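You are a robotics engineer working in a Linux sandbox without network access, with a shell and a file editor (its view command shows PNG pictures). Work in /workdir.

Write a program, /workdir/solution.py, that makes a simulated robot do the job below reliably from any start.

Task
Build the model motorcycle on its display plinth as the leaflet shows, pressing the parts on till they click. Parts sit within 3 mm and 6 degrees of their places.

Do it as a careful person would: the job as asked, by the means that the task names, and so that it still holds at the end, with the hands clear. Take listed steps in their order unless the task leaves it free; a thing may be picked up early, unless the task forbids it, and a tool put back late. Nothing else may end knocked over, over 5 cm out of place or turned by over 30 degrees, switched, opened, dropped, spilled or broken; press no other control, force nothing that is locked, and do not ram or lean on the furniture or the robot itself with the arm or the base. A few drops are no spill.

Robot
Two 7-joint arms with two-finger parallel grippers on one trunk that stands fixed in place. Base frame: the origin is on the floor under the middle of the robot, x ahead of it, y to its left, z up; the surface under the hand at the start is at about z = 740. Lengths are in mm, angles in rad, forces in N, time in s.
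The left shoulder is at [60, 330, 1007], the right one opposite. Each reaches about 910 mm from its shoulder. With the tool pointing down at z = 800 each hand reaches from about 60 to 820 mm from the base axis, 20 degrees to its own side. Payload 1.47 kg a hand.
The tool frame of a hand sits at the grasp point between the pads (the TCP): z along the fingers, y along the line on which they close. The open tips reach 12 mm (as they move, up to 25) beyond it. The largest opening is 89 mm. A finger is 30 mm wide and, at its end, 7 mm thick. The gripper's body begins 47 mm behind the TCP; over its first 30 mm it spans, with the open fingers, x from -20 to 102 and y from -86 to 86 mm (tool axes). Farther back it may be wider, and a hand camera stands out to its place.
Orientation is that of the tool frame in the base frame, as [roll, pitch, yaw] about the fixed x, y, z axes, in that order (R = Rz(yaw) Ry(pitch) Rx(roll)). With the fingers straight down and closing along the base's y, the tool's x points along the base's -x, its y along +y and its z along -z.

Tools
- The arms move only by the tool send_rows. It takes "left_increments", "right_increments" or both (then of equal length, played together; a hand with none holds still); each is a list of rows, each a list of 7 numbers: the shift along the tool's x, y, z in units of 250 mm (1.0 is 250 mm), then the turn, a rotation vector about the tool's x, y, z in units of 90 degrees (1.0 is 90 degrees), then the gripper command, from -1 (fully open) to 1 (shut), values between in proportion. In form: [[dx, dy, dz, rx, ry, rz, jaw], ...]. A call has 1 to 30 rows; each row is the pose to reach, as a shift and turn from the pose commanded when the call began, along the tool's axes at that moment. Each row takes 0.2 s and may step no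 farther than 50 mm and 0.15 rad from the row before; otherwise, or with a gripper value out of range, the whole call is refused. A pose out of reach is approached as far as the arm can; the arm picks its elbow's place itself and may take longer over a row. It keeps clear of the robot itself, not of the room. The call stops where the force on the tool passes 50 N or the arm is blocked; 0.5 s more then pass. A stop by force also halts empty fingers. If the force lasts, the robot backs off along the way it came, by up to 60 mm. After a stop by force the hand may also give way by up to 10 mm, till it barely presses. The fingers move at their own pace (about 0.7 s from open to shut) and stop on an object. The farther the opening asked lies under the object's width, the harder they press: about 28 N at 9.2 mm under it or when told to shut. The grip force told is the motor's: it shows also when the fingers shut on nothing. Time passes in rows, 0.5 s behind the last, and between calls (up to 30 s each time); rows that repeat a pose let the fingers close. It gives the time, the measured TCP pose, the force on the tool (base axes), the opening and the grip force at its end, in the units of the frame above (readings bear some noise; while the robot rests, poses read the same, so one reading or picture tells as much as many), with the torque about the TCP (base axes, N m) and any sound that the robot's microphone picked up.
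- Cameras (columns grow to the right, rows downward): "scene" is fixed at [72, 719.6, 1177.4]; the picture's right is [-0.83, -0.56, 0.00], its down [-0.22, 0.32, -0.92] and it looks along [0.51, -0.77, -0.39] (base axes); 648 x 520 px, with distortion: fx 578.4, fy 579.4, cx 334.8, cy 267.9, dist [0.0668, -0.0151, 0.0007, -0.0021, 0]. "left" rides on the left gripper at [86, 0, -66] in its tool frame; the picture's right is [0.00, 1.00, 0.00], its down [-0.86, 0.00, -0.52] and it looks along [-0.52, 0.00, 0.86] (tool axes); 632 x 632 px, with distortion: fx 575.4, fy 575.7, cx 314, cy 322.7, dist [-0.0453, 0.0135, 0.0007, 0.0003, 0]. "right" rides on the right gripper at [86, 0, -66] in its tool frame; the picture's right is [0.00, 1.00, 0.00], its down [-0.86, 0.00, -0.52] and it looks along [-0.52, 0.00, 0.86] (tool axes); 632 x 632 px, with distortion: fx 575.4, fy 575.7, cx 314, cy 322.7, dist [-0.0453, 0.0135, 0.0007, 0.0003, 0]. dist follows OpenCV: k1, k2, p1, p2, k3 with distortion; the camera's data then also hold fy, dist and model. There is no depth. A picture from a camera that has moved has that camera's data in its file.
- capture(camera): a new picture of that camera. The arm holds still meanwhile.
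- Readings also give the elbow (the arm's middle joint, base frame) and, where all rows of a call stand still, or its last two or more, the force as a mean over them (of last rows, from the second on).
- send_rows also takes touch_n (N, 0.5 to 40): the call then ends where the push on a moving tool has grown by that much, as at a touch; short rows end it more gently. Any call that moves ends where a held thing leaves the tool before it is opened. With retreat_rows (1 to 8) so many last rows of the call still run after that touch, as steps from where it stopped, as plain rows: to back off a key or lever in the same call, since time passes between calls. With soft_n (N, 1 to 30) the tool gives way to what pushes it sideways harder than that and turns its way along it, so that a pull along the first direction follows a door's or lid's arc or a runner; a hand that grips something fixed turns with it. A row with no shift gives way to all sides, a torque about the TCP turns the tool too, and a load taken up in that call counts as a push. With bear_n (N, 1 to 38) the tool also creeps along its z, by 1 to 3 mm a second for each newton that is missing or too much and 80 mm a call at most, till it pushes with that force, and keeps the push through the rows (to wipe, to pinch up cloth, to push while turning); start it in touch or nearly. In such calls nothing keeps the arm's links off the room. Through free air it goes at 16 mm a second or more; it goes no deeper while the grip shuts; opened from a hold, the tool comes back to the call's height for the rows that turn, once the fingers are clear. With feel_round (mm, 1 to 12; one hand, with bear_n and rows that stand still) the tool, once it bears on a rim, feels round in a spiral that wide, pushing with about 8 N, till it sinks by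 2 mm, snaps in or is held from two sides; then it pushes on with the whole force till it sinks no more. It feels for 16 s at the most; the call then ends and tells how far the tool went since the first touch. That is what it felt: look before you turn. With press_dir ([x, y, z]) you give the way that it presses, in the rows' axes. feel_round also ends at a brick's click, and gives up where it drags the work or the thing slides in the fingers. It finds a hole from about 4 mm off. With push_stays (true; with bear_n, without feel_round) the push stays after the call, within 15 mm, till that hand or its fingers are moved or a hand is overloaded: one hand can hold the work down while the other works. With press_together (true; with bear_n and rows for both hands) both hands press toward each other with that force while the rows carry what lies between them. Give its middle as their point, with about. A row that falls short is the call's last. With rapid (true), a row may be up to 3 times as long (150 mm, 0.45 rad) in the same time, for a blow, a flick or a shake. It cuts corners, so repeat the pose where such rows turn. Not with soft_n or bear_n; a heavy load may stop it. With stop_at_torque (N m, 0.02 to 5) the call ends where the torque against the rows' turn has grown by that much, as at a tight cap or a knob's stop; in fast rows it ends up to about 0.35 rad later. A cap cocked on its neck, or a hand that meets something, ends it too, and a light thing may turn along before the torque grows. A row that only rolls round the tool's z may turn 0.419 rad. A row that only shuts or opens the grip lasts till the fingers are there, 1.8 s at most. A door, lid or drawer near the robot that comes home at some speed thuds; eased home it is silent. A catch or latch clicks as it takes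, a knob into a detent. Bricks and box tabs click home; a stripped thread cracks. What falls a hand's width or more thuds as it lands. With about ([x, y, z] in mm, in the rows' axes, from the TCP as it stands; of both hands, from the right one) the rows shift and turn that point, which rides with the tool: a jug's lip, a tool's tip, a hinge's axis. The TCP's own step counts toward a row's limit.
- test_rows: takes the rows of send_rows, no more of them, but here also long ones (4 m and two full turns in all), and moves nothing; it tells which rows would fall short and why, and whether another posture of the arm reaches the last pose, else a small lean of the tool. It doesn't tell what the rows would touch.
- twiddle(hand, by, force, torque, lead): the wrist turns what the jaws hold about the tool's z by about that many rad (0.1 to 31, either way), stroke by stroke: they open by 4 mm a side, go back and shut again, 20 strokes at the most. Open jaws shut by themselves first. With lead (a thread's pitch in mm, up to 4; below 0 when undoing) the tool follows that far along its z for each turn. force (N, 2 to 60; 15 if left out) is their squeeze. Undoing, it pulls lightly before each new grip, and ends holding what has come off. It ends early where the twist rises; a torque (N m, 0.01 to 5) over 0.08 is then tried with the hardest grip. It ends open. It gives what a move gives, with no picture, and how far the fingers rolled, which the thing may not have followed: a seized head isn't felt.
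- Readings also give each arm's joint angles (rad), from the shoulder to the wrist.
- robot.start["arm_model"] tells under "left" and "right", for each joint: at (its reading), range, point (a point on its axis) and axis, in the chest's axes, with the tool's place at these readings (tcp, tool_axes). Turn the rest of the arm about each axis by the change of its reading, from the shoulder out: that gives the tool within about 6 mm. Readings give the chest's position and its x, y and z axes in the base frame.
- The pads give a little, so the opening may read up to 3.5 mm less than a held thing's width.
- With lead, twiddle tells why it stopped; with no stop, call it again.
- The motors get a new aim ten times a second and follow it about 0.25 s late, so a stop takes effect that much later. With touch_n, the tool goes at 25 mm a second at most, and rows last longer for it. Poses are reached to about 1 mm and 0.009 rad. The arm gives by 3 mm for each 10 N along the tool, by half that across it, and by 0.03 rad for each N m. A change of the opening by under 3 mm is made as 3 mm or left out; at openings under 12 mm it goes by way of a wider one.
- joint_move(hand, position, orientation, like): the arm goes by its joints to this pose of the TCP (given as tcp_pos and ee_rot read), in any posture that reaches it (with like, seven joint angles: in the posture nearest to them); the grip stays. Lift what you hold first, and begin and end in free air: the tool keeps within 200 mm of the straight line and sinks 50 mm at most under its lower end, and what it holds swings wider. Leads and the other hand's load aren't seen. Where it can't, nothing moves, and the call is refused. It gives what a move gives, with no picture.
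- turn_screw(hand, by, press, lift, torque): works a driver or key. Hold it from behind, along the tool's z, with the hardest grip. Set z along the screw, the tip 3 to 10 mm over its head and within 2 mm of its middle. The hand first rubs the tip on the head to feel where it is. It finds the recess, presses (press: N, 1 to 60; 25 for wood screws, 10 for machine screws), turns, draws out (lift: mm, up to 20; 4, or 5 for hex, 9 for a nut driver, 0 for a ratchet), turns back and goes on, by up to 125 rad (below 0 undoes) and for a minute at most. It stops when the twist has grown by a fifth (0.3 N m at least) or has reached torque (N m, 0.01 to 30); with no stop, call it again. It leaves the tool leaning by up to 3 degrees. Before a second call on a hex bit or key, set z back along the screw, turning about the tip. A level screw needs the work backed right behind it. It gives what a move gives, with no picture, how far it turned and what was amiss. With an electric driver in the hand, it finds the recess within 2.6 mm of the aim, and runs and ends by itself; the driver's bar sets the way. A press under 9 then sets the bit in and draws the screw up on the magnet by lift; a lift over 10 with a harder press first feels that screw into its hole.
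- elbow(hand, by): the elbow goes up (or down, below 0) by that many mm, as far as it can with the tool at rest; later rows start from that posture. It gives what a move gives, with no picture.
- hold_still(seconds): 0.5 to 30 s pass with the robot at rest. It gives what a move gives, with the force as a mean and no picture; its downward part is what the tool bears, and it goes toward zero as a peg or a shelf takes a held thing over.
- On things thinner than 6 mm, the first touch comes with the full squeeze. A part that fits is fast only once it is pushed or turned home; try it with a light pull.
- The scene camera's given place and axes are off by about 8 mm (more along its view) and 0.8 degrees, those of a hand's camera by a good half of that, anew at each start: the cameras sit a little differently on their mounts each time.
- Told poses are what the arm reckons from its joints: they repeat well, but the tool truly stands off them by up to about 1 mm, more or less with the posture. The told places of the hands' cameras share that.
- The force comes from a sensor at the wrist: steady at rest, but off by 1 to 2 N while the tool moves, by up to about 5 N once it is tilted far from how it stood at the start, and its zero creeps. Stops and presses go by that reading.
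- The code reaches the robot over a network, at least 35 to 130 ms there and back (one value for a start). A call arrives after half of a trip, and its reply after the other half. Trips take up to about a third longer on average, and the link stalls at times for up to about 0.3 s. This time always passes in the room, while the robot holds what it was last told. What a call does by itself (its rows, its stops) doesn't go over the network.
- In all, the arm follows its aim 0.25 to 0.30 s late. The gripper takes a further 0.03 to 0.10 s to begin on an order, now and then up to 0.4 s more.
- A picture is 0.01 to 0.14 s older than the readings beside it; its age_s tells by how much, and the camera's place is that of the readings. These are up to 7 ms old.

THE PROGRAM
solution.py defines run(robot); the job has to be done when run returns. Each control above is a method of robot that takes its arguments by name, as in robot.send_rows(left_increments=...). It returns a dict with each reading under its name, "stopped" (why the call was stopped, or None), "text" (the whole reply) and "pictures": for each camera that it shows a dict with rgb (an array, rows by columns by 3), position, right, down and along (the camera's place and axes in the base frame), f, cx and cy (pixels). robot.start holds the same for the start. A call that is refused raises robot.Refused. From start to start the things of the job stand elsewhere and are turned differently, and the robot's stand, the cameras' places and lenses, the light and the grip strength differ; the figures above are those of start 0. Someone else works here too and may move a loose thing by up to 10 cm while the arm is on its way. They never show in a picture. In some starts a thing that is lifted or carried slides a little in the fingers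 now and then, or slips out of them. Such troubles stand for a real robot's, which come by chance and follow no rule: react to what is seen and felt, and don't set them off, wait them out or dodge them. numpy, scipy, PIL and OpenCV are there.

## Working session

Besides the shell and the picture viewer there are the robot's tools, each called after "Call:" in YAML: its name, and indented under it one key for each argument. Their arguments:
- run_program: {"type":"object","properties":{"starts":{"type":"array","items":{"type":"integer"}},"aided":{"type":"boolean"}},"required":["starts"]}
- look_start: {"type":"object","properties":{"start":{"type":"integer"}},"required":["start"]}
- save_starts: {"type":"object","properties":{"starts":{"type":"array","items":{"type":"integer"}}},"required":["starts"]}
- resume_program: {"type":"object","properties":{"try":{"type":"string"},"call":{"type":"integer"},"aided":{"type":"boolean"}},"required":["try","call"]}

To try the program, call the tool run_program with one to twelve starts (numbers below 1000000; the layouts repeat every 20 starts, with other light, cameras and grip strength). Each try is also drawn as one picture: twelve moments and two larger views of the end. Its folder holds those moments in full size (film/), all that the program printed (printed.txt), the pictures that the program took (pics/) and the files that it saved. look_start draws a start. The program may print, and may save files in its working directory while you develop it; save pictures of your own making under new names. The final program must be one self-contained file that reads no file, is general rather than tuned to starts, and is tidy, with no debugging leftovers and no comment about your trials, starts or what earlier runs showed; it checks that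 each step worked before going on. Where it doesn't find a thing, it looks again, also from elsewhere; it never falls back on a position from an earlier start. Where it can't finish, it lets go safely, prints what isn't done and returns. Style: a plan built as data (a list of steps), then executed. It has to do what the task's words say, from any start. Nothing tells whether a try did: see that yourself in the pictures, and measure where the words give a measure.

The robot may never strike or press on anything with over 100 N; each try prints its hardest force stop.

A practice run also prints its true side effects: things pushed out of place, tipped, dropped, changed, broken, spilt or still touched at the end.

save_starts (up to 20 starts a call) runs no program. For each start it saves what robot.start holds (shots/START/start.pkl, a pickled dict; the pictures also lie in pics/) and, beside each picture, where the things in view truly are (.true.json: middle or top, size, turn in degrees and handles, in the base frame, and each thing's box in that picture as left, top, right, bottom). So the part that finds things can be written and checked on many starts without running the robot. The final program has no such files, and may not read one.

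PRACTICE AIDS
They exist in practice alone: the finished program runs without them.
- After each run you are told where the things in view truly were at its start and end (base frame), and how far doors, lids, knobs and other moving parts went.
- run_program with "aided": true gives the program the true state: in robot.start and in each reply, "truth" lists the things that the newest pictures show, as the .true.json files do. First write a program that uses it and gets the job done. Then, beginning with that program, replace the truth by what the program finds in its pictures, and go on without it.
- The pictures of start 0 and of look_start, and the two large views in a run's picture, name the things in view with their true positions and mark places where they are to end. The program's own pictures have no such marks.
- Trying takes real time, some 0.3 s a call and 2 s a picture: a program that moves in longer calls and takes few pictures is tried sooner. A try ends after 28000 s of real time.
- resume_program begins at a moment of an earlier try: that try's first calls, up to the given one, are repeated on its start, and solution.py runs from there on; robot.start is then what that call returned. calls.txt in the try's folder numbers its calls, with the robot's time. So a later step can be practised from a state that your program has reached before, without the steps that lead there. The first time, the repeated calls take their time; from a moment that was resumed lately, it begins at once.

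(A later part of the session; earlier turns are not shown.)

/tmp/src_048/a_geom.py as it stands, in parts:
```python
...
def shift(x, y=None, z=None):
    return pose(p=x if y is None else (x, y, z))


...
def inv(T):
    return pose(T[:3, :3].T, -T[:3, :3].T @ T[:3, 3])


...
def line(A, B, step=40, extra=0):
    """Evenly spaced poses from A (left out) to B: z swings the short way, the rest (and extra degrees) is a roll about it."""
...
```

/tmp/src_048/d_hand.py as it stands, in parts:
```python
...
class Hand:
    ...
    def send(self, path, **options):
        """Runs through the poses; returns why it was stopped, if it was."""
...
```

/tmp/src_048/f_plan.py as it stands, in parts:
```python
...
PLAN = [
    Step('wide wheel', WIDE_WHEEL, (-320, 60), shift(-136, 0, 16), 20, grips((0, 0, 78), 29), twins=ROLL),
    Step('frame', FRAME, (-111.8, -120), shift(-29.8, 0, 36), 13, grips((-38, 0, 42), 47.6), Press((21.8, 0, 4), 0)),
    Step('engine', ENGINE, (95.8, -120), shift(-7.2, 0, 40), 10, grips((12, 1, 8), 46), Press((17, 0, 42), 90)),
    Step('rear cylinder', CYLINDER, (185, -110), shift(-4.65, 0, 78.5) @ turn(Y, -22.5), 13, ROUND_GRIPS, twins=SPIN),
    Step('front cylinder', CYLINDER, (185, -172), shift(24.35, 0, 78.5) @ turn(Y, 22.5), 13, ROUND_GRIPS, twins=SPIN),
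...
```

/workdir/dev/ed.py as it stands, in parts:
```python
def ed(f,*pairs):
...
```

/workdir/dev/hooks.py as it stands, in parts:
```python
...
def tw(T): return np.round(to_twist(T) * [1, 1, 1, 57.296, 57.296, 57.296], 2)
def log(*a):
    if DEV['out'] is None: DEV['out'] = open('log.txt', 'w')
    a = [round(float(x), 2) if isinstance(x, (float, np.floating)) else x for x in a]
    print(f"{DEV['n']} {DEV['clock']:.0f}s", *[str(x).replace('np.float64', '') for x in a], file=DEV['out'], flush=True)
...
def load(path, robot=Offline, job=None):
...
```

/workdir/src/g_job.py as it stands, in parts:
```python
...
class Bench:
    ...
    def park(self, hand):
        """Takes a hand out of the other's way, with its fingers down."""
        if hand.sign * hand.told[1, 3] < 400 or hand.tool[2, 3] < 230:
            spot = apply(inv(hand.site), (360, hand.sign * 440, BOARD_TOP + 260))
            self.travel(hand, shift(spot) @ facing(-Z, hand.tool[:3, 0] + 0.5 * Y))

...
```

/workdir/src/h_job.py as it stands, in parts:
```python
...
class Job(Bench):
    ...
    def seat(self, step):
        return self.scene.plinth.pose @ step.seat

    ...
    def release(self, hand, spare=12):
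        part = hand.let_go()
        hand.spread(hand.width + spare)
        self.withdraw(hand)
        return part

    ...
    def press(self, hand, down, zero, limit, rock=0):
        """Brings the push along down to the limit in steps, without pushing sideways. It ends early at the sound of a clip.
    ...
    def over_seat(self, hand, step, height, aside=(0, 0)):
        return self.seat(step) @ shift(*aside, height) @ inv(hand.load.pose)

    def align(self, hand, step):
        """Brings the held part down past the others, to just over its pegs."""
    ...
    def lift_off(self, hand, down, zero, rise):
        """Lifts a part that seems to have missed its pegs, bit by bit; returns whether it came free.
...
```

```bash
cd /workdir; cat src/h_job.py
```

```text
# ---------------------------------------------------------------- the job

BETWEEN_PADS = shift(0, 0, 15)
HELD_DOUBT = (0.4, 0.3, 0.3, 0.006, 0.006, 0.008)
SLID_DOUBT = (4, 0.7, 4, 0.1, 0.15, 0.1)
OFFERED_DOUBT = (2, 2, 2, 0.03, 0.03, 0.03)
PATIENCE = 3                                       # setbacks with one hold before the part is laid down
MOST_POKES = 5                                     # presses with the fingertips before a clip is given up
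FIRM_PRESS, LIGHT_PRESS, STEADYING = 45, 9, 24     # N
LIGHT_PULL, RESTING = 4.5, 2                       # N


class Job(Bench):
    """Fetches the parts, turns them upright where they have fallen, and mounts them."""

    def seat(self, step):
        return self.scene.plinth.pose @ step.seat

    # ------------------------------------------------------------ choosing a hold

    def room(self, place, grip, part):
        """How much room the gripper has when it takes a part at this place, and on its way there."""
        T, others = place @ grip.tool, self.scene.obstacles(part)
        if min(gap(gripper(T, width), self.scene.floors) for width in grip[1:3]) < 0.5:
            return -9
        least = gap(gripper(T, grip.width), others)
        for U in (T, T @ shift(0, 0, -18), T @ shift(0, 0, -40), shift(0, 0, 40) @ T @ shift(0, 0, -40)):
            if least > -2:
                least = min(least, gap(gripper(U, grip.opening), others))
        return least

    def mounts(self, hand, step, grip, spare=10):
        """Whether a hand can mount a part that it holds like this."""
        seat = self.seat(step)
        return (slant(grip.tool) < 8 + max(27, *(slant(known.tool) for known in step.grips))
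                and self.room(seat, grip, self.parts[step.name]) > 0.2 * spare - 1.5 and hand.reaches(seat @ grip.tool, spare))

    def holds(self, hand, step):
        """The holds with which a hand can mount a part: (the turn that relabels it, the hold after that, the same hold before)."""
        for spare in (10, 3):
            fit = [grip for grip in step.grips if self.mounts(hand, step, grip, spare)]
            if fit:
                break
        costs = [grip.cost + hand.strain(self.seat(step) @ grip.tool, spare) - 30 * spare for grip in fit]
        return [(twin, grip, grip._replace(tool=twin @ grip.tool, cost=cost)) for grip, cost in zip(fit, costs) for twin in step.twins]

    def choose(self, step):
        """The hand and hold to pick a part up with: if possible, those to mount it with."""
        part, holds, options = self.parts[step.name], {hand: self.holds(hand, step) for hand in self.hands}, []
        for hand in self.hands:
            stretch = max(np.linalg.norm(point - hand.shoulder) for point in (part.middle, self.seat(step)[:3, 3]))
            options += [(same.cost + stretch + 3 * slant(part.pose @ same.tool) + apart(part.pose @ twin, np.eye(4))[1] / 9
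                         + 60 * self.tried(part, hand, grip), hand, twin, grip)
                        for twin, grip, same in holds[hand] if slant(part.pose @ same.tool) < 35]
        best = np.inf,
        for cost, hand, twin, grip in sorted(options, key=lambda entry: entry[0]):
            if cost < best[0] and self.room(part.pose @ twin, grip, part) > 0.5:
                cost += hand.strain(part.pose @ twin @ grip.tool) / 2
                best = (cost, hand, twin, grip) if cost < best[0] else best
        if best[0] == np.inf:
            return self.choose_pinch(part, holds)
        _, hand, twin, grip = best
        part.pose = part.pose @ twin
        return hand, grip

    def choose_pinch(self, part, holds):
        """The hand and hold to pick a fallen part up with: if possible, so that the other hand can take it with one of the holds."""
        part.pose = min((part.pose @ twin for twin in part.twins), key=lambda T: abs(T[2, 1]))
        hands = sorted(self.hands, key=lambda hand: np.linalg.norm(part.middle - hand.shoulder) / 4
                       + min((same.cost for _, _, same in holds[hand.other]), default=999))
        for closings, spare, least in ((SQUARE, 12, 2), (SQUARE + ASKEW, 6, 0.5)):
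            fallback = []
            for grip in self.pinches_from_above(part, closings, spare)[:1200]:
                if len(fallback) < 80 and self.room(part.pose, grip, part) > least and clear_of(part.shape, grip):
                    able = [hand for hand in hands if hand.reaches(part.pose @ grip.tool)]
                    if able and any(side_by_side(grip, same) for _, _, same in holds[able[0].other] or holds[able[0]]):
                        return able[0], grip
                    fallback += [(hand, grip) for hand in able[:1]]
            if fallback:
                return fallback[0]
        part.known = False
        raise Trouble(f'there is no way to take the {part.name}')

    def pinches_from_above(self, part, closings, spare):
        """Different ways to pinch a part as it lies: the best first, those tried before last."""
        options = {}
        for grip in sorted(pinches(part.shape, closings, spare), key=lambda grip: grip.cost + 0.7 * slant(part.pose @ grip.tool)):
            if slant(part.pose @ grip.tool) < 42:
                options.setdefault(tuple(np.round(grip.tool[:3] / (0.1, 0.1, 0.1, 7)).flat), grip)
        return sorted(options.values(), key=lambda grip: sum(self.tried(part, hand, grip) for hand in self.hands))

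    def tried(self, part, hand, grip):
        """How often the hand has picked the part up about like this."""
        return sum(side == hand.side and near(T, grip.tool, 12, 25) for side, T in part.picks)

    # ------------------------------------------------------------ picking up

    def fetch(self, step):
        part = self.parts[step.name]
        hand, grip = self.choose(step)
        self.park(hand.other)
        hand.set_jaw(grip.opening)
        self.travel(hand, part.pose @ grip.tool @ shift(0, 0, -60))
        before = part.pose
        view = self.look(hand, {part: loose(part, LAID_DOUBT if part.pose[2, 2] > 0.99999 else SEATED_DOUBT)})
        log('laid', hand.side, 'cost', grip.cost, tw(inv(before) @ part.pose), part.score); shot(self, view, step.name + ' laid', [part])  #dev
        if part.score < MAYBE or not near(before @ shift(part.shape.middle), part.pose @ shift(part.shape.middle), 4, 6):
            part.pose, part.known = before, False
            raise Trouble(f'the {part.name} is not where it seemed to be')
        self.notice_missing(self.exposed())
        part.picks.append((hand.side, grip.tool))
        self.grasp(hand, part, grip)
        hand.go(shift(0, 0, 25) @ hand.tool, 9)
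        self.look_at_load(hand, {})

    def grasp(self, hand, part, grip):
        T = part.place @ grip.tool
        self.approach(hand, T, np.clip(tip(grip.width) + 6 - apply(inv(grip.tool), part.shape.vertices)[:, 2].min(), 15, 30))
        hand.spread(0)
        log('grasped', hand.width, grip.width, hand.read('finger_force'), tw(inv(T) @ hand.tool))  #dev
        if not max(grip.width - 4, 1.2) < hand.width < grip.width + 3:
            hand.spread(grip.opening)
            raise Trouble(f'the fingers missed the {part.name}')
        hand.take(part)

    def look_at_load(self, hand, free):
        """Finds out how the held part sits in the fingers."""
        part = hand.load
        before = part.pose
        view = self.look(hand, {part: (BETWEEN_PADS, HELD_DOUBT), **free})
        if part.score < SURE or part.misses or part.finned or not near(before, part.pose, 1.5, 1.5):
            self.find_slide(view, part, before)
            self.look(hand, {part: (BETWEEN_PADS, np.divide(HELD_DOUBT, 5)), **free}, view)
        log('inhand', tw(part.pose @ inv(before)), part.score, 'plinth', tw(self.scene.plinth.pose)[[0, 1, 5]], self.scene.plinth.score); shot(self, view, part.name)  #dev
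        if part.score < MAYBE:
            part.pose, hand.setbacks = before, PATIENCE
            raise Trouble(f'it is not clear how the {part.name} sits in the fingers')

    def find_slide(self, view, part, before):
        """Moves a held part to where it has slid and turned between the pads, if the picture clearly shows that it has."""
        held, evidence, step = part.pose, part.evidence, np.clip(200 / part.shape.radius, 2.5, 8)
        fingers, area = gripper(np.eye(4), part.hand.width)[:2], view.area(part.shape, inv(camera(view)) @ part.place)

        def odds():
            """The part has to touch both pads. Fins bear out any outline that lies among them, so a smaller one counts for less."""
            share = view.area(part.shape, inv(camera(view)) @ part.place) / area if part.finned else 1
            gripped = sum(gap([finger], [(part.shape, part.pose)]) for finger in fingers) < 2.5
            return np.clip(share, 0.85, 1) ** 2 * (1 if gripped else 0.5)

        starts = [shift(0, 0, 10) @ BETWEEN_PADS @ turn(axis, a) @ inv(BETWEEN_PADS) @ before
                  for axis, most in ((Y, 80), (X, 24), (Z, 24)) for a in np.arange(-most, most + 1, step)]
        part.known = False
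        found = self.scene.search([view], part.shape, starts, (18, 3, 24), 1.5, 10, part.hand.tool)
        merit = self.best_fit([view], part, [held] + found, lambda: (BETWEEN_PADS, SLID_DOUBT), odds)
        log('slid?', evidence, merit / evidence, part.score, tw(inv(BETWEEN_PADS) @ part.pose @ inv(before) @ BETWEEN_PADS))  #dev
        if merit < 1.1 * evidence:
            part.pose = held

    def free_spots(self, hand):
        """Poses of the tool, the best first, in which what it holds rests on the board, as nearly upright as it can."""
        part, bodies, spots = hand.load, hand.bodies(np.eye(4)), []

        def lowest(T, some):
            return min(apply(T @ U, shape.vertices)[:, 2].min() for shape, U in some)

        rests = [R @ inv(pose(part.pose[:3, :3])) for R in sorted(part.shape.rests([np.eye(4)]), key=lambda R: -R[2, 2])]
        tilt = next((T for T in rests if slant(T) < 42 and lowest(T, bodies) > lowest(T, bodies[-1:]) - 2), DOWN)
        for T in sorted((turn(Z, yaw) @ tilt for yaw in range(0, 360, 45)), key=lambda T: apart(T, hand.tool)[1])[:5]:
            middle, low = apply(T @ part.pose, part.shape.middle), lowest(T, bodies)
            spots += [shift(x - middle[0], y - middle[1], -low) @ T for x in range(-360, 361, 24) for y in range(-170, 51, 22)]
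        costs = sum(weight * self.scene.lifts(bodies, spots, margin).clip(0, 8) for weight, margin in ((400, 8), (60, 20), (25, 40)))
        return [spots[k] for k in np.argsort(costs + [sum(apart(T, hand.tool)) for T in spots])]

    def put_down(self, hand):
        """Puts what the hand holds back where the kit had it, or else on a free spot."""
        part, around = hand.load, self.scene.obstacles() + self.scene.floors
        homes = sorted((part.home @ twin @ inv(part.pose) for twin in part.twins), key=slant)
        spots = [T for T in homes if slant(T) < 42 and gap(hand.bodies(T), around) > -2] + self.free_spots(hand)
        goal = next(filter(hand.reaches, spots), spots[0])
        log('put down', part.name, tw(goal), slant(goal))  #dev
        self.park(hand.other)
        self.travel(hand, goal)
        hand.go(shift(0, 0, -15) @ goal, 5, touch_n=3)
        self.release(hand).known = False

    def release(self, hand, spare=12):
        part = hand.let_go()
        hand.spread(hand.width + spare)
        self.withdraw(hand)
        return part

    # ------------------------------------------------------------ from hand to hand

    def hold_of(self, hand):
        return Grip(inv(hand.load.pose), hand.width, hand.width + 9, 0)

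    def next_holds(self, step, giver):
        """Holds for the other hand: first those to mount the part with, then those that let the giver take it back to that end."""
        part, taker, held = giver.load, giver.other, self.hold_of(giver)
        final = {hand: self.holds(hand, step) for hand in self.hands}
        for twin, grip, same in sorted(final[taker], key=lambda hold: hold[2].cost + 20 * hold[2].tool[:3, 2] @ held.tool[:3, 2]):
            if side_by_side(held, same):
                yield twin, grip
        for grip in pinches(part.shape, SQUARE, 12)[::3]:
            if side_by_side(held, grip) and clear_of(part.shape, grip) and any(side_by_side(grip, same) for _, _, same in final[giver]):
                yield np.eye(4), grip

    def meeting(self, giver, grip):
        """A place for the giver's part at which the other hand can take it with this hold, or None."""
        part, holds = giver.load, {giver: self.hold_of(giver), giver.other: grip}
        left, right = (holds[hand].tool for hand in self.hands)
        frame = shift((left + right)[:3, 3] / 2) @ facing((left - right)[:3, 2], (left + right)[:3, 2])
        bodies = [(part.shape, np.eye(4))] + [body for hold in holds.values() for back in (0, 100)
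                                              for body in gripper(hold.tool @ shift(0, 0, -back), hold.opening)]
        ahead = apply(giver.site, self.scene.board.middle)[0].clip(420, 520)
        for forward, sideways in ((20, 0), (50, 0), (-10, 0), (20, 25), (20, -25), (90, 0), (180, 0), (270, 0)):
            place = (inv(giver.site) @ shift(ahead, 0, BOARD_TOP + 150) @ turn(X, sideways) @ turn(Y, -forward)
                     @ facing(-Y, -Z) @ inv(frame))
            place = shift(0, 0, max(0, 35 + self.scene.lifts(bodies, [place])[0])) @ place
            if all(slant(place @ hold.tool) < 100 and hand.reaches(place @ hold.tool) for hand, hold in holds.items()):
                return place
        return None

    def hand_over(self, step, giver):
        part, taker = giver.load, giver.other
        self.look_at_load(giver, {})
        plans = ((twin, grip, self.meeting(giver, grip._replace(tool=twin @ grip.tool))) for twin, grip in self.next_holds(step, giver))
        twin, grip, place = next((plan for plan in plans if plan[2] is not None), (None,) * 3)
        if place is None:
            giver.setbacks = PATIENCE
            raise Trouble(f'the other hand cannot take the {part.name}')
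        part.pose, place = part.pose @ twin, place @ twin
        log('handover', giver.side, 'cost', grip.cost, grip.width, tw(place @ grip.tool), tw(place @ inv(part.pose)))  #dev
        taker.set_jaw(grip.opening + 10)
        self.park(taker)
        self.travel(giver, place @ inv(part.pose))
        self.travel(taker, shift(taker.site[1, :3] * taker.sign * 60) @ part.place @ grip.tool @ shift(0, 0, -170))
        for back in (110, 55):
            taker.go(part.place @ grip.tool @ shift(0, 0, -back), 25)
            before = part.pose
            view = self.look(taker, {part: loose(part, OFFERED_DOUBT)})
            if part.score < SURE:
                self.find_slide(view, part, before)
                self.look(taker, {part: loose(part, OFFERED_DOUBT)}, view)
            log('offered', tw(inv(before) @ part.pose), part.score); shot(self, view, part.name + ' offered')  #dev
        if part.score < LIKELY or gap(gripper(part.place @ grip.tool, grip.opening), gripper(giver.tool, giver.width)) < 0:
< truncated lines 247-252 >
...(giver)

    # ------------------------------------------------------------ mounting

    def press(self, hand, down, zero, limit, rock=0):
        """Brings the push along down to the limit in steps, without pushing sideways. It ends early at the sound of a clip.

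        At each step it sways along the model by rock (mm for each newton), which rights a narrow part that leans on its pegs."""
        heard, start = len(self.link.sounds), hand.tool[:3, 3]
        outward = unit(np.cross(down, np.cross(start - hand.shoulder, down)))
        for _ in range(14):
            force = hand.force - zero
            push, sunk = -force @ down, (hand.tool[:3, 3] - start) @ down
            log('   push', limit, force, sunk, (hand.tool[:3, 3] - start)[:2], hand.flex)  #dev
            if push > limit - 2 or len(self.link.sounds) > heard or sunk > (6 if limit > LIGHT_PRESS else 16):
                break
            move = min(limit - push, 8 if push < 15 else 6) * (0.55 * down - 0.11 * outward) + 0.2 * (force + push * down)
            sway = (1, 1, -1, -1, 0) if rock and push > 8 else (0, 0)
            hand.push([shift(move * (1 if k else 0.6) + side * rock * push * X) @ hand.tool for k, side in enumerate(sway)])

    def over_seat(self, hand, step, height, aside=(0, 0)):
        return self.seat(step) @ shift(*aside, height) @ inv(hand.load.pose)

    def align(self, hand, step):
        """Brings the held part down past the others, to just over its pegs."""
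        plinth, clear = self.scene.plinth, step.depth + (10 if step.depth < 10 else 4)
        self.travel(hand, self.over_seat(hand, step, 35, step.aside))
        for k in range(5):
            self.look_at_load(hand, {plinth: loose(plinth, PLINTH_DOUBT)})
            self.check_plinth()
            goal = self.over_seat(hand, step, clear, step.aside)
            log('at', tw(inv(self.seat(step)) @ hand.load.place))  #dev
            if k and near(hand.tool, goal, 2.5, 2.5):
                break
            if not self.mounts(hand, step, self.hold_of(hand), 0):
                raise Trouble(f'the {step.name} has slid too far in the fingers')
            off = to_twist(inv(goal @ hand.load.pose) @ hand.load.place)
            if np.linalg.norm(off[:2]) > 12 or np.linalg.norm(off[3:]) > 0.07:
                self.travel(hand, self.over_seat(hand, step, 35, step.aside))
            if hand.go(goal, 12):
                raise Trouble(f'the {step.name} met something on its way down')
        above = self.over_seat(hand, step, clear)
        hand.send(line(hand.tool, above, 6) + line(above, self.over_seat(hand, step, step.depth + 2), 8))

    def insert(self, hand, step):
        """Lowers the part onto its pegs and presses it as far as the grip allows."""
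        part, down = hand.load, -self.seat(step)[:3, 2]
        zero, heard = hand.force, len(self.link.sounds)

        def offset():
            log('height', tw(inv(self.seat(step)) @ part.place), hand.force - zero)  #dev
            return (inv(self.seat(step)) @ part.place)[:3, 3]

        offset()  #dev
        hand.send(line(hand.tool, self.over_seat(hand, step, 0), 4) + [shift(3 * down) @ self.over_seat(hand, step, 0)], touch_n=4)
        if offset()[2] > 1.5 or not step.press:
            self.press(hand, down, zero, LIGHT_PRESS)
        for limit in (LIGHT_PRESS + 3, LIGHT_PRESS + 6):
            if 2.8 < offset()[2] < min(step.depth - 1, 12):
                self.press(hand, down, zero, limit)
        if part.misses and offset()[2] > 3:
            hand.ease_off()
            hand.send([hand.tool] * 3, bear_n=10, feel_round=2.5, press_dir=(down @ hand.tool[:3, :3]).tolist())
        silent = len(self.link.sounds) == heard
        if silent and (np.abs(offset()[:2]).max() > 3.2 or offset()[2] > (3.8 if part.misses > 1 else 3)):
            if self.lift_off(hand, down, zero, 26 - offset()[2]):
                hand.go(self.over_seat(hand, step, 28, step.aside), 8)
                part.misses += 1
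                raise Trouble(f'the {step.name} missed its pegs')
        else:
            if silent and step.press and not step.press.steadied:
                self.press(hand, down, zero, float(hand.read('finger_force')))
            hand.ease_off()
        log('   eased', hand.force - zero, hand.flex)  #dev
        self.release(hand, step.grips[0].opening - step.grips[0].width)
        part.pose, part.base, part.pokes = step.seat, self.scene.plinth, 0
        part.fast = bool(step.press) and 'snap' in self.link.sounds[heard:]

    def lift_off(self, hand, down, zero, rise):
        """Lifts a part that seems to have missed its pegs, bit by bit; returns whether it came free.

        If its clip takes after all, or the model hangs on it, it is set down again."""
        heard = len(self.link.sounds)
        hand.ease_off()
        for share in (0, 0.25, 0.25, 0.5):
            hand.go(shift(-share * rise * down) @ hand.tool, 4)
            log('   lift', share * rise, hand.force - zero, self.link.sounds[heard:])  #dev
            if 'snap' in self.link.sounds[heard:] or share and (hand.force - zero) @ down > LIGHT_PULL:
                self.press(hand, down, zero, RESTING)
                return False
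        return True

    def check_plinth(self):
        """Checks that the last picture showed the plinth, and what is on it, in place."""
        plinth = self.scene.plinth
        things = [thing for thing in self.scene.things if plinth in (thing, thing.base)]
        if sum(thing.score * thing.seen for thing in things) < MAYBE * sum(thing.seen for thing in things):
            plinth.known = False
            raise Trouble('the plinth is no longer where it was')
        self.notice_missing([part for part in self.exposed() if part.base])

    def inspect(self, hand, step):
        """Makes sure by sight that a part sits in its place."""
        part, plinth = self.parts[step.name], self.scene.plinth
        view = self.look(hand, {part: loose(part, SEATED_DOUBT), plinth: loose(plinth, PLINTH_DOUBT)})
        log('after', tw(inv(step.seat) @ part.pose), part.score, 'plinth', tw(plinth.pose)[[0, 1, 5]]); shot(self, view, step.name + ' after', [part])  #dev
        if not part.fast and (part.score < LIKELY or not self.sits(step)):
            part.pose, part.base, part.known = part.place, None, False
            raise Trouble(f'the {step.name} does not sit in its place')
        part.pose = step.seat

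    def sits(self, step):
        """Whether a part was last seen on its pegs; till it is pressed home, one with a clip may stand a little high and askew."""
        part = self.parts[step.name]
        middle = shift(part.shape.middle)
        leeway = (4.5, 9) if step.press and part.pokes < 2 else (2.8, 9 if len(step.twins) > 2 else 6)
        return any(near(self.seat(step) @ middle, part.place @ twin @ middle, *leeway) for twin in step.twins)

    def touch(self, hand, step):
        """Sets the shut fingertips on the spot where a part is pressed; returns the force reading in free air."""
        spot = self.seat(step) @ shift(step.press.point)
        back = unit(np.cross(Z, hand.shoulder - spot[:3, 3]))
        poses = [about(spot[:3, 3], turn(back, lean)) @ spot @ turn(Z, step.press.yaw + flip) @ DOWN @ shift(0, 0, -tip(0))
                 for lean, flip in product((0, 12, 24), (0, 180))]
        for T in sorted(poses, key=lambda T: 20 * slant(T) + hand.strain(T)):
            if (gap(gripper(T @ shift(0, 0, -6), 0), self.scene.obstacles()) > 1 and hand.reaches(T)
                    and gap(gripper(T, 0), hand.other.bodies(hand.other.tool)) > 10):
                hand.spread(0)
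                self.travel(hand, T @ shift(0, 0, -30))
                self.approach(hand, T @ shift(0, 0, -5), 15)
                zero = hand.force
                if not hand.go(T @ shift(0, 0, 5), 3, touch_n=4):
                    raise Trouble(f'the fingertips did not find the {step.name}')
                log('touch', tw(inv(T) @ hand.tool))  #dev
                return zero
        raise Trouble(f'the {step.name} cannot be reached to press it')

    def steady(self, hand):
        """Holds the saddle down, so that a push far out at the front doesn't lever the frame off the plinth."""
        self.touch(hand, next(step for step in PLAN if step.name == 'saddle')._replace(press=Press((-10, 0, 12.3), 90)))
        way = -Z - 0.2 * unit((hand.tool[:3, 3] - hand.shoulder) * [1, 1, 0])
        hand.send([hand.tool] * 6, bear_n=STEADYING, push_stays=True, press_dir=(way @ hand.tool[:3, :3]).tolist())
        log('steady', hand.force)  #dev

    def poke(self, step):
        """Presses a part with the fingertips, as hard as a clip may need and at a new slant each time. With no click, it looks."""
        part, spot = self.parts[step.name], apply(self.seat(step), step.press.point)
        hand = self.right if step.press.steadied else self.nearer_hand(spot)
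        self.park(hand.other)
        heard, zero = len(self.link.sounds), self.touch(hand, step)
        if step.press.steadied:
            self.steady(hand.other)
        self.press(hand, unit((step.press.slant + (0, 0.1, -0.1)[part.pokes % 3]) * X - Z), zero, FIRM_PRESS, step.press.rock)
        before = hand.tool  #dev
        hand.ease_off()
        log('   eased', hand.force - zero, hand.flex, (hand.tool - before)[:3, 3])  #dev
        self.withdraw(hand, 70)
        if step.press.steadied:
            self.withdraw(hand.other, 70)
        part.pokes += 1
        part.fast = part.fast or 'snap' in self.link.sounds[heard:]
        if not part.fast:
            hand.spread(OPEN)
            self.inspect(hand, step)

    def open_clips(self):
        """How many clips were heard to spring open and not to take again."""
        return sum(part.fast for part in self.parts.values()) - self.link.sounds.count('snap') + self.link.sounds.count('pop')

    def mend_clips(self):
        """Presses the parts again, from the top down, till the clips that sprang open have taken."""
        for step in reversed(PLAN):
            for _ in range(MOST_POKES):
                heard = len(self.link.sounds)
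                if self.parts[step.name].fast and self.open_clips() > 0:
                    with suppress(Trouble):
                        self.poke(step)
                if 'pop' not in self.link.sounds[heard:]:
                    break

    # ------------------------------------------------------------ step by step

    def to_do(self):
        return [step for step, part in zip(PLAN, self.parts.values())
                if not part.base or step.press and not part.fast and part.pokes < MOST_POKES]

    def carry_out(self, step):
        part = self.parts[step.name]
        for hand in self.hands:
            if hand.load and (hand.load is not part or hand.setbacks >= PATIENCE):
                self.put_down(hand)
                return
        if not part.base:
            if not part.hand:
                self.fetch(step)
            for _ in range(3):
                if not self.mounts(part.hand, step, self.hold_of(part.hand), 0):
                    self.hand_over(step, part.hand)
            hand = part.hand
            self.park(hand.other)
            self.align(hand, step)
            self.insert(hand, step)
            self.inspect(hand, step)
        if step.press and not part.fast:
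            self.poke(step)

    def review(self):
        """Looks at the finished model from the side, to see that the parts without a clip have stayed on their pegs."""
        plinth = self.scene.plinth
        spot = apply(plinth.pose, (-60, 0, 95))
        hand = self.nearer_hand(spot)
        self.park(hand.other)
        hand.set_jaw(OPEN)
        self.face(hand, spot, 90, -10)
        view = self.look(hand, {plinth: loose(plinth, PLINTH_DOUBT)})
        log('review', {p.name: (round(float(p.score), 2), int(p.seen)) for p in self.parts.values() if not p.fast}); shot(self, view, 'review')  #dev
        self.notice_missing([part for step, part in zip(PLAN, self.parts.values()) if not step.press and step.twins is not ROLL])

    def find_missing(self):
        """Finds what isn't known; a part that turns out to be on its pegs counts as put there."""
        for thing in sorted(self.scene.things, key=lambda thing: -thing.shape.radius):
            if not thing.known:
                self.locate(thing)
        for step, part in zip(PLAN, self.parts.values()):
            if not part.hand and not part.base and self.sits(step):
                part.pose, part.base = step.seat, self.scene.plinth

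    def recover(self):
        """Gets the hands into free air after something has gone wrong."""
        for hand in sorted(self.hands, key=lambda hand: bool(hand.load)):
            hand.setbacks += 1
            if gap(hand.bodies(hand.tool), self.scene.obstacles() + self.scene.floors + hand.other.bodies(hand.other.tool)) < 10:
                with suppress(Trouble):
                    self.withdraw(hand)

    def build(self):
        setbacks = Counter()
        while self.to_do():
            heard = len(self.link.sounds)
            try:
                self.find_missing()
                for step in self.to_do()[:1]:
                    log('#####', step.name, setbacks[step.name])  #dev
                    self.carry_out(step)
                    save(self, step.name)  #dev
                if not self.to_do():
                    self.review()
            except Trouble as trouble:
                log('TROUBLE', trouble)  #dev
                print(f'Setback: {trouble}.')
                self.recover()
                setbacks.update(step.name for step in self.to_do()[:1])
                if max(setbacks.values(), default=0) > 9:
                    raise Stuck(trouble) from trouble
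            if 'pop' in self.link.sounds[heard:] or not self.to_do():
                self.mend_clips()

    def finish(self):
        """Lets go of everything and takes the hands away."""
        for hand in sorted(self.hands, key=lambda hand: bool(hand.load)):
            with suppress(Trouble):
                if hand.load:
                    self.put_down(hand)
                self.park(hand)

    def shortfalls(self):
        return ([f'the {step.name} is not on' if not part.base else f'the {step.name} was not heard to click'
                 for step, part in zip(PLAN, self.parts.values()) if not part.base or step.press and not part.fast]
                + ['a clip sprang open and was not heard to take again'] * self.open_clips())


def run(robot):
    robot = Spy(robot)  #dev
    job, reasons = Job(robot), []
    try:
        job.survey()
        job.build()
    except (Trouble, Stuck) as trouble:
        reasons.append(str(trouble))
    job.finish()
    reasons += job.shortfalls()
    log('END', job.link.sounds, job.open_clips(), reasons)  #dev
    print('Not done: ' + '; '.join(reasons) if reasons else 'The motorcycle is built.')
```

```bash
cd /workdir/dev; cat t3.py; python t3.py 2>&1 | tail -60
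```

```text
import glob,re,numpy as np,collections
np.set_printoptions(precision=2,suppress=True,linewidth=200)
D=collections.defaultdict(list)
for f in sorted(glob.glob('../runs/04[1257]_start*/log.txt')):
    for blk in open(f,errors='ignore').read().split('##### ')[1:]:
        name=blk.split('\n')[0].rsplit(' ',1)[0]
        H=[np.array(m.split(),float) for m in re.findall(r' height \[([^\]]*)\]',blk)]
        if len(H)>2: D[name].append((H[1][:3],H[-1][:3],'missed its' in blk,f[8:20]))
for k,v in D.items():
    ok=[e for e in v if not e[2]]; a=np.array([e[0] for e in ok]); b=np.array([e[1] for e in ok]); top=a[:,2]>3.8
    print(f'{k:15}',len(v),'miss',len(v)-len(ok),'touch',a.mean(0),'final',b.mean(0),b.std(0),'ontop',top.sum(),(b-a)[top].mean(0)[:2] if top.any() else '')
for e in D['handlebar']:
    if e[2]: print(e)
wide wheel      48 miss 0 touch [-0.07  0.1   0.72] final [-0.04  0.13 -0.07] [0.41 0.38 0.29] ontop 3 [-0.59 -0.66]
frame           48 miss 0 touch [-0.02  0.15  3.59] final [-0.05  0.06  1.34] [0.35 0.35 0.27] ontop 11 [-0.07 -0.51]
engine          48 miss 0 touch [0.11 0.37 3.07] final [0.12 0.5  1.87] [0.3  0.32 0.27] ontop 8 [ 0.07 -0.15]
rear cylinder   54 miss 6 touch [0.09 0.06 5.76] final [ 0.44 -0.19  0.27] [0.64 0.41 0.84] ontop 27 [ 0.59 -0.49]
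front cylinder  48 miss 0 touch [0.13 0.12 1.77] final [ 0.2   0.02 -0.11] [0.3 0.4 0.3] ontop 9 [ 0.38 -0.82]
exhaust         49 miss 1 touch [0.08 0.08 2.34] final [0.07 0.12 1.57] [0.35 0.31 0.53] ontop 7 [-0.12 -0.05]
backbone        47 miss 0 touch [ 0.09 -0.01  1.47] final [ 0.13 -0.    0.6 ] [0.28 0.34 0.58] ontop 2 [0.21 0.35]
fender          47 miss 0 touch [-0.07  0.21  1.7 ] final [-0.12  0.18  1.02] [0.29 0.29 0.47] ontop 2 [-0.43 -0.57]
saddle          47 miss 0 touch [0.28 0.01 1.67] final [0.27 0.01 1.24] [0.29 0.34 0.25] ontop 4 [-0.15 -0.32]
tank            47 miss 0 touch [-0.4   0.08  1.66] final [-0.4   0.06  1.26] [0.26 0.27 0.22] ontop 4 [-0.12 -0.37]
narrow wheel    48 miss 1 touch [0.17 0.08 0.99] final [ 0.2   0.07 -0.08] [0.57 0.42 0.29] ontop 4 [ 0.26 -0.89]
fork            47 miss 0 touch [0.12 0.27 1.41] final [0.15 0.28 0.69] [0.39 0.4  0.48] ontop 6 [ 0.24 -0.14]
lamp            48 miss 1 touch [-0.13  0.12  1.63] final [-0.08  0.16  1.16] [0.28 0.3  0.24] ontop 3 [ 0.19 -0.28]
handlebar       51 miss 4 touch [0.29 0.17 1.79] final [0.37 0.13 1.02] [0.3  0.29 0.34] ontop 5 [ 0.56 -0.14]
right pannier   47 miss 0 touch [0.04 0.05 1.45] final [-0.09 -0.05 -0.6 ] [0.33 0.38 0.28] ontop 15 [-0.39 -0.48]
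left pannier    47 miss 0 touch [0.06 0.25 0.59] final [ 0.    0.22 -0.49] [0.3  0.34 0.37] ontop 7 [-0.35 -0.62]
pillion pad     47 miss 0 touch [0.33 0.09 1.24] final [0.31 0.06 0.43] [0.37 0.31 0.4 ] ontop 7 [ 0.31 -0.48]
(array([0.15, 0.57, 5.8 ]), array([0.16, 0.71, 5.5 ]), True, '041_start103')
(array([-0.59, -0.37,  4.41]), array([-0.5 , -0.39,  4.31]), True, '041_start105')
(array([-0.35, -0.22,  5.63]), array([-0.35, -0.05,  5.53]), True, '042_start127')
(array([-0.24,  0.61,  5.06]), array([-0.5 , -0.55,  4.95]), True, '045_start132')
```

```bash
cd /workdir; cat src/d_hand.py; cat dev/ed.py; cat dev/build.py
```

```text
# ---------------------------------------------------------------- the hands

OPEN = 88.9
FINGER = (slab('hand', -15.3, 15.3, 3.6, -39, 0) + box('hand', -8, 8, 3, 10, -43, -6.5)
          + box('hand', -14.5, 14.5, -1.6, 15.5, -51, -36) + tube('hand', 8, (-12, 22.4, -58), (12, 22.4, -58)))
FINGER, FINGER_SHADOW = (Shape(moved([(paint, p + margin * np.sign(p - p.mean(0))) for paint, p in FINGER], shift(0, 3.6, 0)))
                         for margin in (0, 0.8))
KNUCKLE = Shape(hull('hand', [(x, y, z) for x in (-7, 7) for y, z in ((0, -6), (54, 19), (41, 45), (0, 6))]))
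PALM = Shape(hull('hand', [(a * x, b * 52, z) for x, z in ((22, -47), (33, -150)) for a in (1, -1) for b in (1, -1)])
             + slab('hand', -49, -28, 15, -117, -84) + tube('hand', 46, (0, 0, -150), (0, 0, -290))
             + prism('hand', -16, 16, (61, -84), (88, -62), (102, -84), (75, -103)) + tube('hand', 6, (30, 0, -120), (70, 0, -92)))


def tip(width):
    """How far the fingertips reach beyond the TCP at this opening."""
    return np.sqrt(55 ** 2 - (width / 2 - 9) ** 2) - 30


def gripper(T, width, finger=FINGER):
    """The gripper at the pose T as a list of (shape, pose), the fingers first."""
    sides = [T, T @ turn(Z, 180)]
    swing = turn(X, 40.15 - np.degrees(np.arcsin((width / 2 - 9) / 55)))
    return ([(finger, S @ shift(0, width / 2, tip(width))) for S in sides]
            + [(KNUCKLE, S @ shift(0, 35, -88) @ swing) for S in sides] + [(PALM, T)])


class Trouble(Exception):
    """Something didn't go as it should."""


class Stuck(Exception):
    """The job can't go on."""


class Link:
    """The robot, with its latest readings and the sounds of the clips so far."""

    def __init__(self, robot):
        self.robot, self.reply, self.sounds = robot, robot.start, []

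    def ask(self, name, **arguments):
        try:
            reply = getattr(self.robot, name)(**arguments)
        except self.robot.Refused as refusal:
            raise Trouble(f'{name} was refused: {refusal}') from refusal
        self.sounds += re.findall('snap|pop', str(reply.get('heard')))
        return reply

    def call(self, name, **arguments):
        """Moves the robot; returns why it was stopped, if it was."""
        self.reply = self.ask(name, **arguments)
        return self.reply['stopped']


class Hand:
    """One arm. Its poses are those of the TCP in the board's frame."""

    def __init__(self, link, side):
        self.link, self.side, self.sign = link, side, 1 if side == 'left' else -1
        self.other = None
        self.jaw, self.load, self.load_width, self.setbacks = -1.0, None, 0, 0
        self.flex = np.zeros(3)                     # how far the arm gives under its present push
        self.site = self.mean_site = np.eye(4)      # the board in the base frame: as seen last, and on the whole
        self.last_look = np.eye(4), np.eye(4)       # the tool's told pose at the last look, and how far it truly stood off it
        start = link.robot.start
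        self.told_mount = self.mount = inv(self.told) @ View(start['pictures'][side]).told     # the camera on the tool
        model = start['arm_model'][side]
        chest = pose(np.transpose(start['chest axes']), start['chest position'])
        self.pivots, self.axes = apply(chest, model['point']), unit(model['axis']) @ chest[:3, :3].T
        self.rest, self.limits = np.array(model['at']), np.array([*model['range'][:6], (-99, 99)])
        self.rest_tool = chest @ pose(Rotation.from_matrix(np.transpose(model['tool_axes'])).as_matrix(), model['tcp'])
        self.spin = np.sign(self.axes[6] @ self.rest_tool[:3, 2])

    def read(self, name):
        return np.array(self.link.reply[f'{self.side}_{name}'])

    @property
    def told(self):
        return pose(Rotation.from_euler('xyz', self.read('ee_rot')).as_matrix(), self.read('tcp_pos'))

    @property
    def tool(self):
        return inv(self.site) @ self.told

    @property
    def width(self):
        return float(self.read('width'))

    @property
    def force(self):
        return self.read('wrist_force') @ self.site[:3, :3]

    @property
    def shoulder(self):
        return apply(inv(self.site), self.pivots[1])

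    def bodies(self, T):
        """The gripper and what it holds, with the tool at T."""
        return gripper(T, self.width) + ([(self.load.shape, T @ self.load.pose)] if self.load else [])

    def view(self, picture=None):
        view = View(picture or self.link.ask('capture', camera=self.side)['pictures'][self.side])
        view.hand, view.width, view.told = self, self.width, view.told @ inv(self.told_mount)
        view.error = self.last_look[1] if near(view.told, self.last_look[0], 130, 10) else np.eye(4)
        view.other = inv(self.other.tool) @ self.tool, self.other.width
        return view

    def forward(self, joints):
        """The tool's pose (base frame) at these joint angles, and its Jacobian."""
        R, p, pivots, axes = np.eye(3), np.zeros(3), np.zeros((7, 3)), np.zeros((7, 3))
        for k, step in enumerate(Rotation.from_rotvec(self.axes * (joints - self.rest)[:, None]).as_matrix()):
            pivots[k], axes[k] = R @ self.pivots[k] + p, R @ self.axes[k]
            R = R @ step
            p = pivots[k] - R @ self.pivots[k]
        T = pose(R, p) @ self.rest_tool
        return T, np.c_[np.cross(axes, T[:3, 3] - pivots) / 300, axes].T

    def follow(self, path, joints):
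        """The joint angles at the end of a path, or None where it leaves the arm's reach. The last joint is taken to be endless."""
        for goal in path:
            goal = self.site @ goal
            for _ in range(12):
                T, J = self.forward(joints)
                miss = np.r_[(goal - T)[:3, 3] / 300, Rotation.from_matrix(goal[:3, :3] @ T[:3, :3].T).as_rotvec()]
                if np.abs(miss).max() < 0.005:
                    break
                ease = 1 - ((joints - self.limits.mean(1)) / np.ptp(self.limits, axis=1) * 2) ** 6 * 0.95
                step = ease * (J.T @ np.linalg.solve(J * ease @ J.T + 1e-3 * np.eye(6), miss))
                joints = np.clip(joints + step, self.limits[:, 0] + 0.05, self.limits[:, 1] - 0.05)
            else:
                return None
        return joints

    def strain(self, T, spare=10):
        """How awkward it is for the wrist to be at T; inf unless the arm gets there and back with some to spare."""
        T = shift(spare * unit((T[:3, 3] - self.shoulder) * [1, 1, 0])) @ T
        beyond = [T, T @ shift(0, 0, -40 - 3 * spare), shift(0, 0, 45 + 5 * spare) @ T]
        joints = self.follow(line(inv(self.site) @ self.rest_tool, T, 60)[::2] + beyond, self.rest)
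        roll = np.inf if joints is None else np.arccos(np.cos(joints[6]))
        return 100 * max(0, roll - 1.6) if roll < np.pi - 0.02 * spare else np.inf

    def reaches(self, T, spare=10):
        return self.strain(T, spare) < np.inf

    def can_go(self, path):
        """Asks the robot whether the arm would get along a path."""
        rows = self.rows(path[::-1 - len(path) // 30][::-1])
        with suppress(Trouble):
            return 'fall short' not in self.link.ask('test_rows', **rows)['text']
        return False

    def rows(self, path):
        back = inv(self.tool)
        rows = [[*map(float, to_twist(back @ T) / np.repeat([250, np.pi / 2], 3)), self.jaw] for T in path]
        return {f'{self.side}_increments': rows}

    def send(self, path, **options):
        """Runs through the poses; returns why it was stopped, if it was."""
        self.flex = np.zeros(3)
        for k in range(0, len(path), 19):
            lead = line(self.tool, path[k], 49)
            if len(lead) > 2:
                return 'the arm fell short'
            stopped = self.link.call('send_rows', **self.rows(lead + path[k + 1:k + 19]), **options)
            self.check_load()
            if stopped:
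                return stopped
        return None

    def unwind(self, T):
        """Rises, and goes to T by the joints, into the plainest posture."""
        self.go(shift(0, 0, max(0, 330 - self.tool[2, 3])) @ self.tool)
        like = self.follow(line(inv(self.site) @ self.rest_tool, T), self.rest)
        like = self.rest if like is None else np.r_[like[:6], np.angle(np.exp(1j * like[6]))]
        T = self.site @ T
        self.link.call('joint_move', hand=self.side, position=T[:3, 3].tolist(), like=like.tolist(),
                       orientation=Rotation.from_matrix(T[:3, :3]).as_euler('xyz').tolist())
        self.check_load()

    def check_load(self):
        if self.load and self.width < max(self.load_width - 2.5, 1.2):
            self.link.call('send_rows', **self.rows([self.tool] * 2))
            self.load_width = self.width
            if self.width < 1.2:
                part = self.let_go()
                part.known = False
                raise Trouble(f'the {part.name} slipped out of the fingers')

    def go(self, goal, step=40, **options):
        return self.send(line(self.tool, goal, step), **options)

    def push(self, path):
        """Runs through the poses against something firm."""
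        flex = self.flex
        if not self.send(path):
            self.flex = flex + (self.tool - path[-1])[:3, 3]

    def ease_off(self):
        """Takes a push off the way it came, so that the tool doesn't drag at the work."""
        if self.flex.any():
            self.send([shift(share * self.flex) @ self.tool for share in (0.3, 0.65, 1)])

    def set_jaw(self, width):
        self.jaw = float(np.clip(1 - 2 * width / OPEN, -1, 1))

    def spread(self, width):
        self.set_jaw(width)
        for _ in range(3):
            self.send([self.tool] * 2)
            if self.width > width - 3.5 if width else self.read('finger_force') > 15:
                return

    def take(self, part):
        part.pose, part.hand, part.base = inv(self.tool) @ part.place, self, None
        self.load, self.load_width, self.setbacks = part, self.width, 0

    def let_go(self):
        part, self.load = self.load, None
        if part.hand is self:
            part.pose, part.hand = part.place, None
        return part


def ed(f,*pairs):
    p='/workdir/src/'+f+'.py' if '/' not in f else f; s=open(p).read()
    for a,b in zip(pairs[::2],pairs[1::2]):
        if isinstance(a,tuple):
            i=s.index(a[0]); j=s.index(a[1],i+1) if a[1] else len(s); s=s[:i]+b+s[j:]
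        else:
            assert s.count(a)==1,(s.count(a),a); s=s.replace(a,b)
    open(p,'w').write(s)
import glob,sys
def source(): return ''.join(open(f).read() for f in sorted(glob.glob('/workdir/src/*.py')))
if __name__=='__main__':
    s=source()
    if 'final' in sys.argv: s=''.join(l for l in s.splitlines(True) if not l.rstrip().endswith('#dev')).replace('view = self.look(hand, {part: loose','self.look(hand, {part: loose').replace('view = self.look(hand, {plinth','self.look(hand, {plinth')
    else: s+=open('/workdir/dev/hooks.py').read()+''.join('\n'+open(f).read() for f in sys.argv[1:])
    open('/workdir/solution.py','w').write(s.rstrip()+'\n')
```

```bash
cd /workdir/dev; cat > /tmp/e.py <<'EOF'
from ed import ed
ed('f_plan', "shift(82.6, 0, 163)", "shift(83, 0, 163)", "shift(-4.65, 0, 78.5)", "shift(-4.3, 0, 78.6)")
EOF
PYTHONPATH=. python /tmp/e.py
cat > x5.py <<'EOF'
def run(robot):
    job,_=load('/workdir/runs/047_start161/s093_v_handlebar.pkl',robot)
    step=next(s for s in PLAN if s.name=='handlebar'); part=job.parts['handlebar']; hand=part.hand; down=-Z
    job.align(hand,step)
    log('TEST 2: clipped, but taken for a miss'); zero=hand.force
    hand.send(line(hand.tool, job.over_seat(hand, step, 0), 4) + [shift(3 * down) @ job.over_seat(hand, step, 0)], touch_n=4)
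    log('height',tw(inv(job.seat(step))@part.place))
    job.press(hand,down,zero,9); job.press(hand,down,zero,28); log(job.link.sounds,tw(inv(job.seat(step))@part.place))
    log('came free',job.lift_off(hand,down,zero,24),hand.force-zero,tw(inv(job.seat(step))@part.place),job.link.sounds)
    if hand.load:
        job.release(hand,10); job.park(hand)
    log('END',job.link.sounds)
EOF
python build.py x5.py; grep -n -i "handlebar" ../runs/047_start161/log.txt | head; sed -n 500,530p ../runs/047_start161/calls.txt | cut -c1-200
```

```text
411:491 642s ##### handlebar 0
442:533 698s == saved s095_handlebar.pkl cpu 150 MB 272
500 655.8 s send_rows
501 655.9 s capture
502 656.5 s test_rows
503 659.4 s send_rows
504 659.5 s capture
505 661.9 s send_rows
506 661.9 s capture
507 664.5 s send_rows
508 665.7 s send_rows
509 666.6 s send_rows
510 667.6 s send_rows
511 668.8 s send_rows
512 670.0 s send_rows
513 671.4 s send_rows
514 671.4 s capture
515 673.1 s send_rows
516 673.2 s test_rows
517 676.4 s send_rows
518 677.1 s send_rows
519 678.5 s send_rows
520 679.9 s send_rows
521 680.9 s send_rows
522 681.0 s test_rows
523 684.4 s send_rows
524 685.3 s send_rows
525 686.6 s send_rows
526 687.9 s send_rows
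527 689.7 s send_rows
528 690.7 s send_rows
529 691.7 s send_rows
530 693.3 s send_rows
```

Call:
resume_program:
  try: "047_start161"
  call: 506

```text
start 161: the program ran to its end; ended at 683 s after 20 calls; force stops 0; side effects: none; picture: runs/052_start161/film.png
truly, at the start (base frame, mm): wide wheel middle [598.0, 208.0, 799.0], turned -86.0 degrees; narrow wheel middle [643.0, -430.0, 799.0], turned -86.0 degrees; finned cylinder middle [464.0, -307.0, 765.0], turned -86.0 degrees; finned cylinder middle [402.0, -311.0, 765.0], turned -86.0 degrees; pillion pad middle [392.0, 154.0, 752.0], turned -86.0 degrees; leather pannier middle [322.0, 244.0, 764.0], turned -86.0 degrees; leather pannier middle [329.0, 150.0, 764.0], turned -86.0 degrees; main frame middle [430.0, -12.0, 796.0], turned -86.0 degrees; engine block middle [449.0, -218.0, 771.0], turned -86.0 degrees; twin exhaust middle [348.0, -38.0, 778.0], turned -86.0 degrees; frame backbone middle [499.0, -458.0, 785.0], turned -86.0 degrees; rear fender middle [483.0, 205.0, 776.0], turned -86.0 degrees; painted tank middle [362.0, -213.0, 760.0], turned -86.0 degrees; rider saddle middle [385.0, 253.0, 752.0], turned -86.0 degrees; front fork middle [572.0, -465.0, 807.0], turned -86.0 degrees; round headlamp middle [395.0, -397.0, 771.0], turned -86.0 degrees
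truly, at the end (base frame, mm): narrow wheel middle [570.0, -253.0, 815.0], turned -86.0 degrees; finned cylinder middle [561.0, -105.0, 843.0], turned -86.0 degrees; finned cylinder middle [564.0, -149.0, 843.0], turned -86.0 degrees; pillion pad middle [392.0, 154.0, 752.0], turned -86.0 degrees; leather pannier middle [323.0, 244.0, 764.0], turned -86.0 degrees; leather pannier middle [329.0, 149.0, 764.0], turned -86.0 degrees; main frame middle [557.0, -87.0, 832.0], turned -86.0 degrees; engine block middle [562.0, -109.0, 812.0], turned -86.0 degrees; twin exhaust middle [530.0, -76.0, 818.0], turned -86.0 degrees; frame backbone middle [563.0, -128.0, 886.0], turned -86.0 degrees; painted tank middle [563.0, -139.0, 898.0], turned -86.0 degrees; rider saddle middle [557.0, -51.0, 871.0], turned -87.0 degrees; front fork middle [570.0, -242.0, 865.0], turned -86.0 degrees; round headlamp middle [569.0, -229.0, 903.0], turned -87.0 degrees; pullback handlebar middle [567.0, -188.0, 941.0], turned -86.0 degrees; long project board middle [486.0, -120.0, 799.0], turned -86.0 degrees
```

```bash
cd /workdir/dev; cat ../runs/052_start161/log.txt | cut -c1-220
```

```text
509 663s inhand [ 0.04  0.02 -0.11 -0.02 -0.06  0.  ] 0.72 plinth [0.21 1.02 0.12] 0.67
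509 663s at [-0.95 -0.17 37.12 -0.17 -0.22  0.04]
511 665s slid? 7.63 1.02 0.69 [-0.03 -0.04  0.08  0.03  0.07  0.02]
511 665s inhand [-0.03 -0.02 -0.01  0.    0.01  0.02] 0.68 plinth [0.1  1.14 0.15] 0.67
511 665s at [ 0.76  0.5  15.74  0.22  0.46 -0.02]
512 667s TEST 2: clipped, but taken for a miss
513 669s height [ 0.5   0.23  1.14  0.33  0.   -0.02]
513 669s    push 9 [0.21 0.08 0.9 ] 0.0 [0. 0.] [0. 0. 0.]
514 670s    push 9 [ 0.25 -0.73  6.8 ] 0.2 [0.04 0.5 ] [-0.16  1.35  4.2 ]
515 671s    push 9 [ 0.1  -0.02  8.1 ] 0.2 [0.12 0.29] [-0.17  1.53  5.41]
515 671s    push 28 [ 0.1  -0.02  8.1 ] 0.0 [0. 0.] [-0.17  1.53  5.41]
516 672s    push 28 [ 0.93 -1.1  15.9 ] 0.2 [-0.  0.] [-0.35  2.4   9.61]
517 673s    call send_rows {} {'heard': 'snap'}
517 673s    push 28 [ 0.28 -0.35 18.8 ] 1.4 [ 0.27 -0.42] [-0.39  2.85 11.71]
517 673s ['snap', 'snap', 'snap', 'snap', 'snap', 'snap', 'snap', 'snap', 'snap', 'snap'] [ 0.72  0.44 -0.46  0.9   0.28 -0.02]
519 675s    lift 0 [-0.07  1.81  0.2 ] []
520 676s    lift 6.0 [-1.17  0.5  -7.1 ] []
520 676s    push 2 [-1.17  0.5  -7.1 ] 0.0 [0. 0.] [0. 0. 0.]
521 677s    push 2 [ 1.5 -0.1 -3.4] 1.5 [1.42 0.2 ] [1.49 0.97 2.9 ]
522 678s    push 2 [2.58 1.02 2.3 ] 1.7 [ 1.4 -0.1] [1.06 1.27 5.67]
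522 678s came free False [2.58 1.02 2.3 ] [ 1.49 -0.28 -0.06  0.44  0.12 -0.13] ['snap', 'snap', 'snap', 'snap', 'snap', 'snap', 'snap', 'snap', 'snap', 'snap']
526 683s END ['snap', 'snap', 'snap', 'snap', 'snap', 'snap', 'snap', 'snap', 'snap', 'snap']
```

```bash
cd /workdir/dev; python build.py final; cd ..; python -c "import solution; print('ok')"; python -m pyflakes solution.py 2>&1 | head; grep -n "#dev\|log(\|shot(\|pickle\|open(" solution.py | head; wc solution.py; cp solution.py /tmp/final_053.py; rm -rf /tmp/src_053; cp -r src /tmp/src_053
```

```text
ok
python3.13: No module named pyflakes
 1790 12519 99259 solution.py
```

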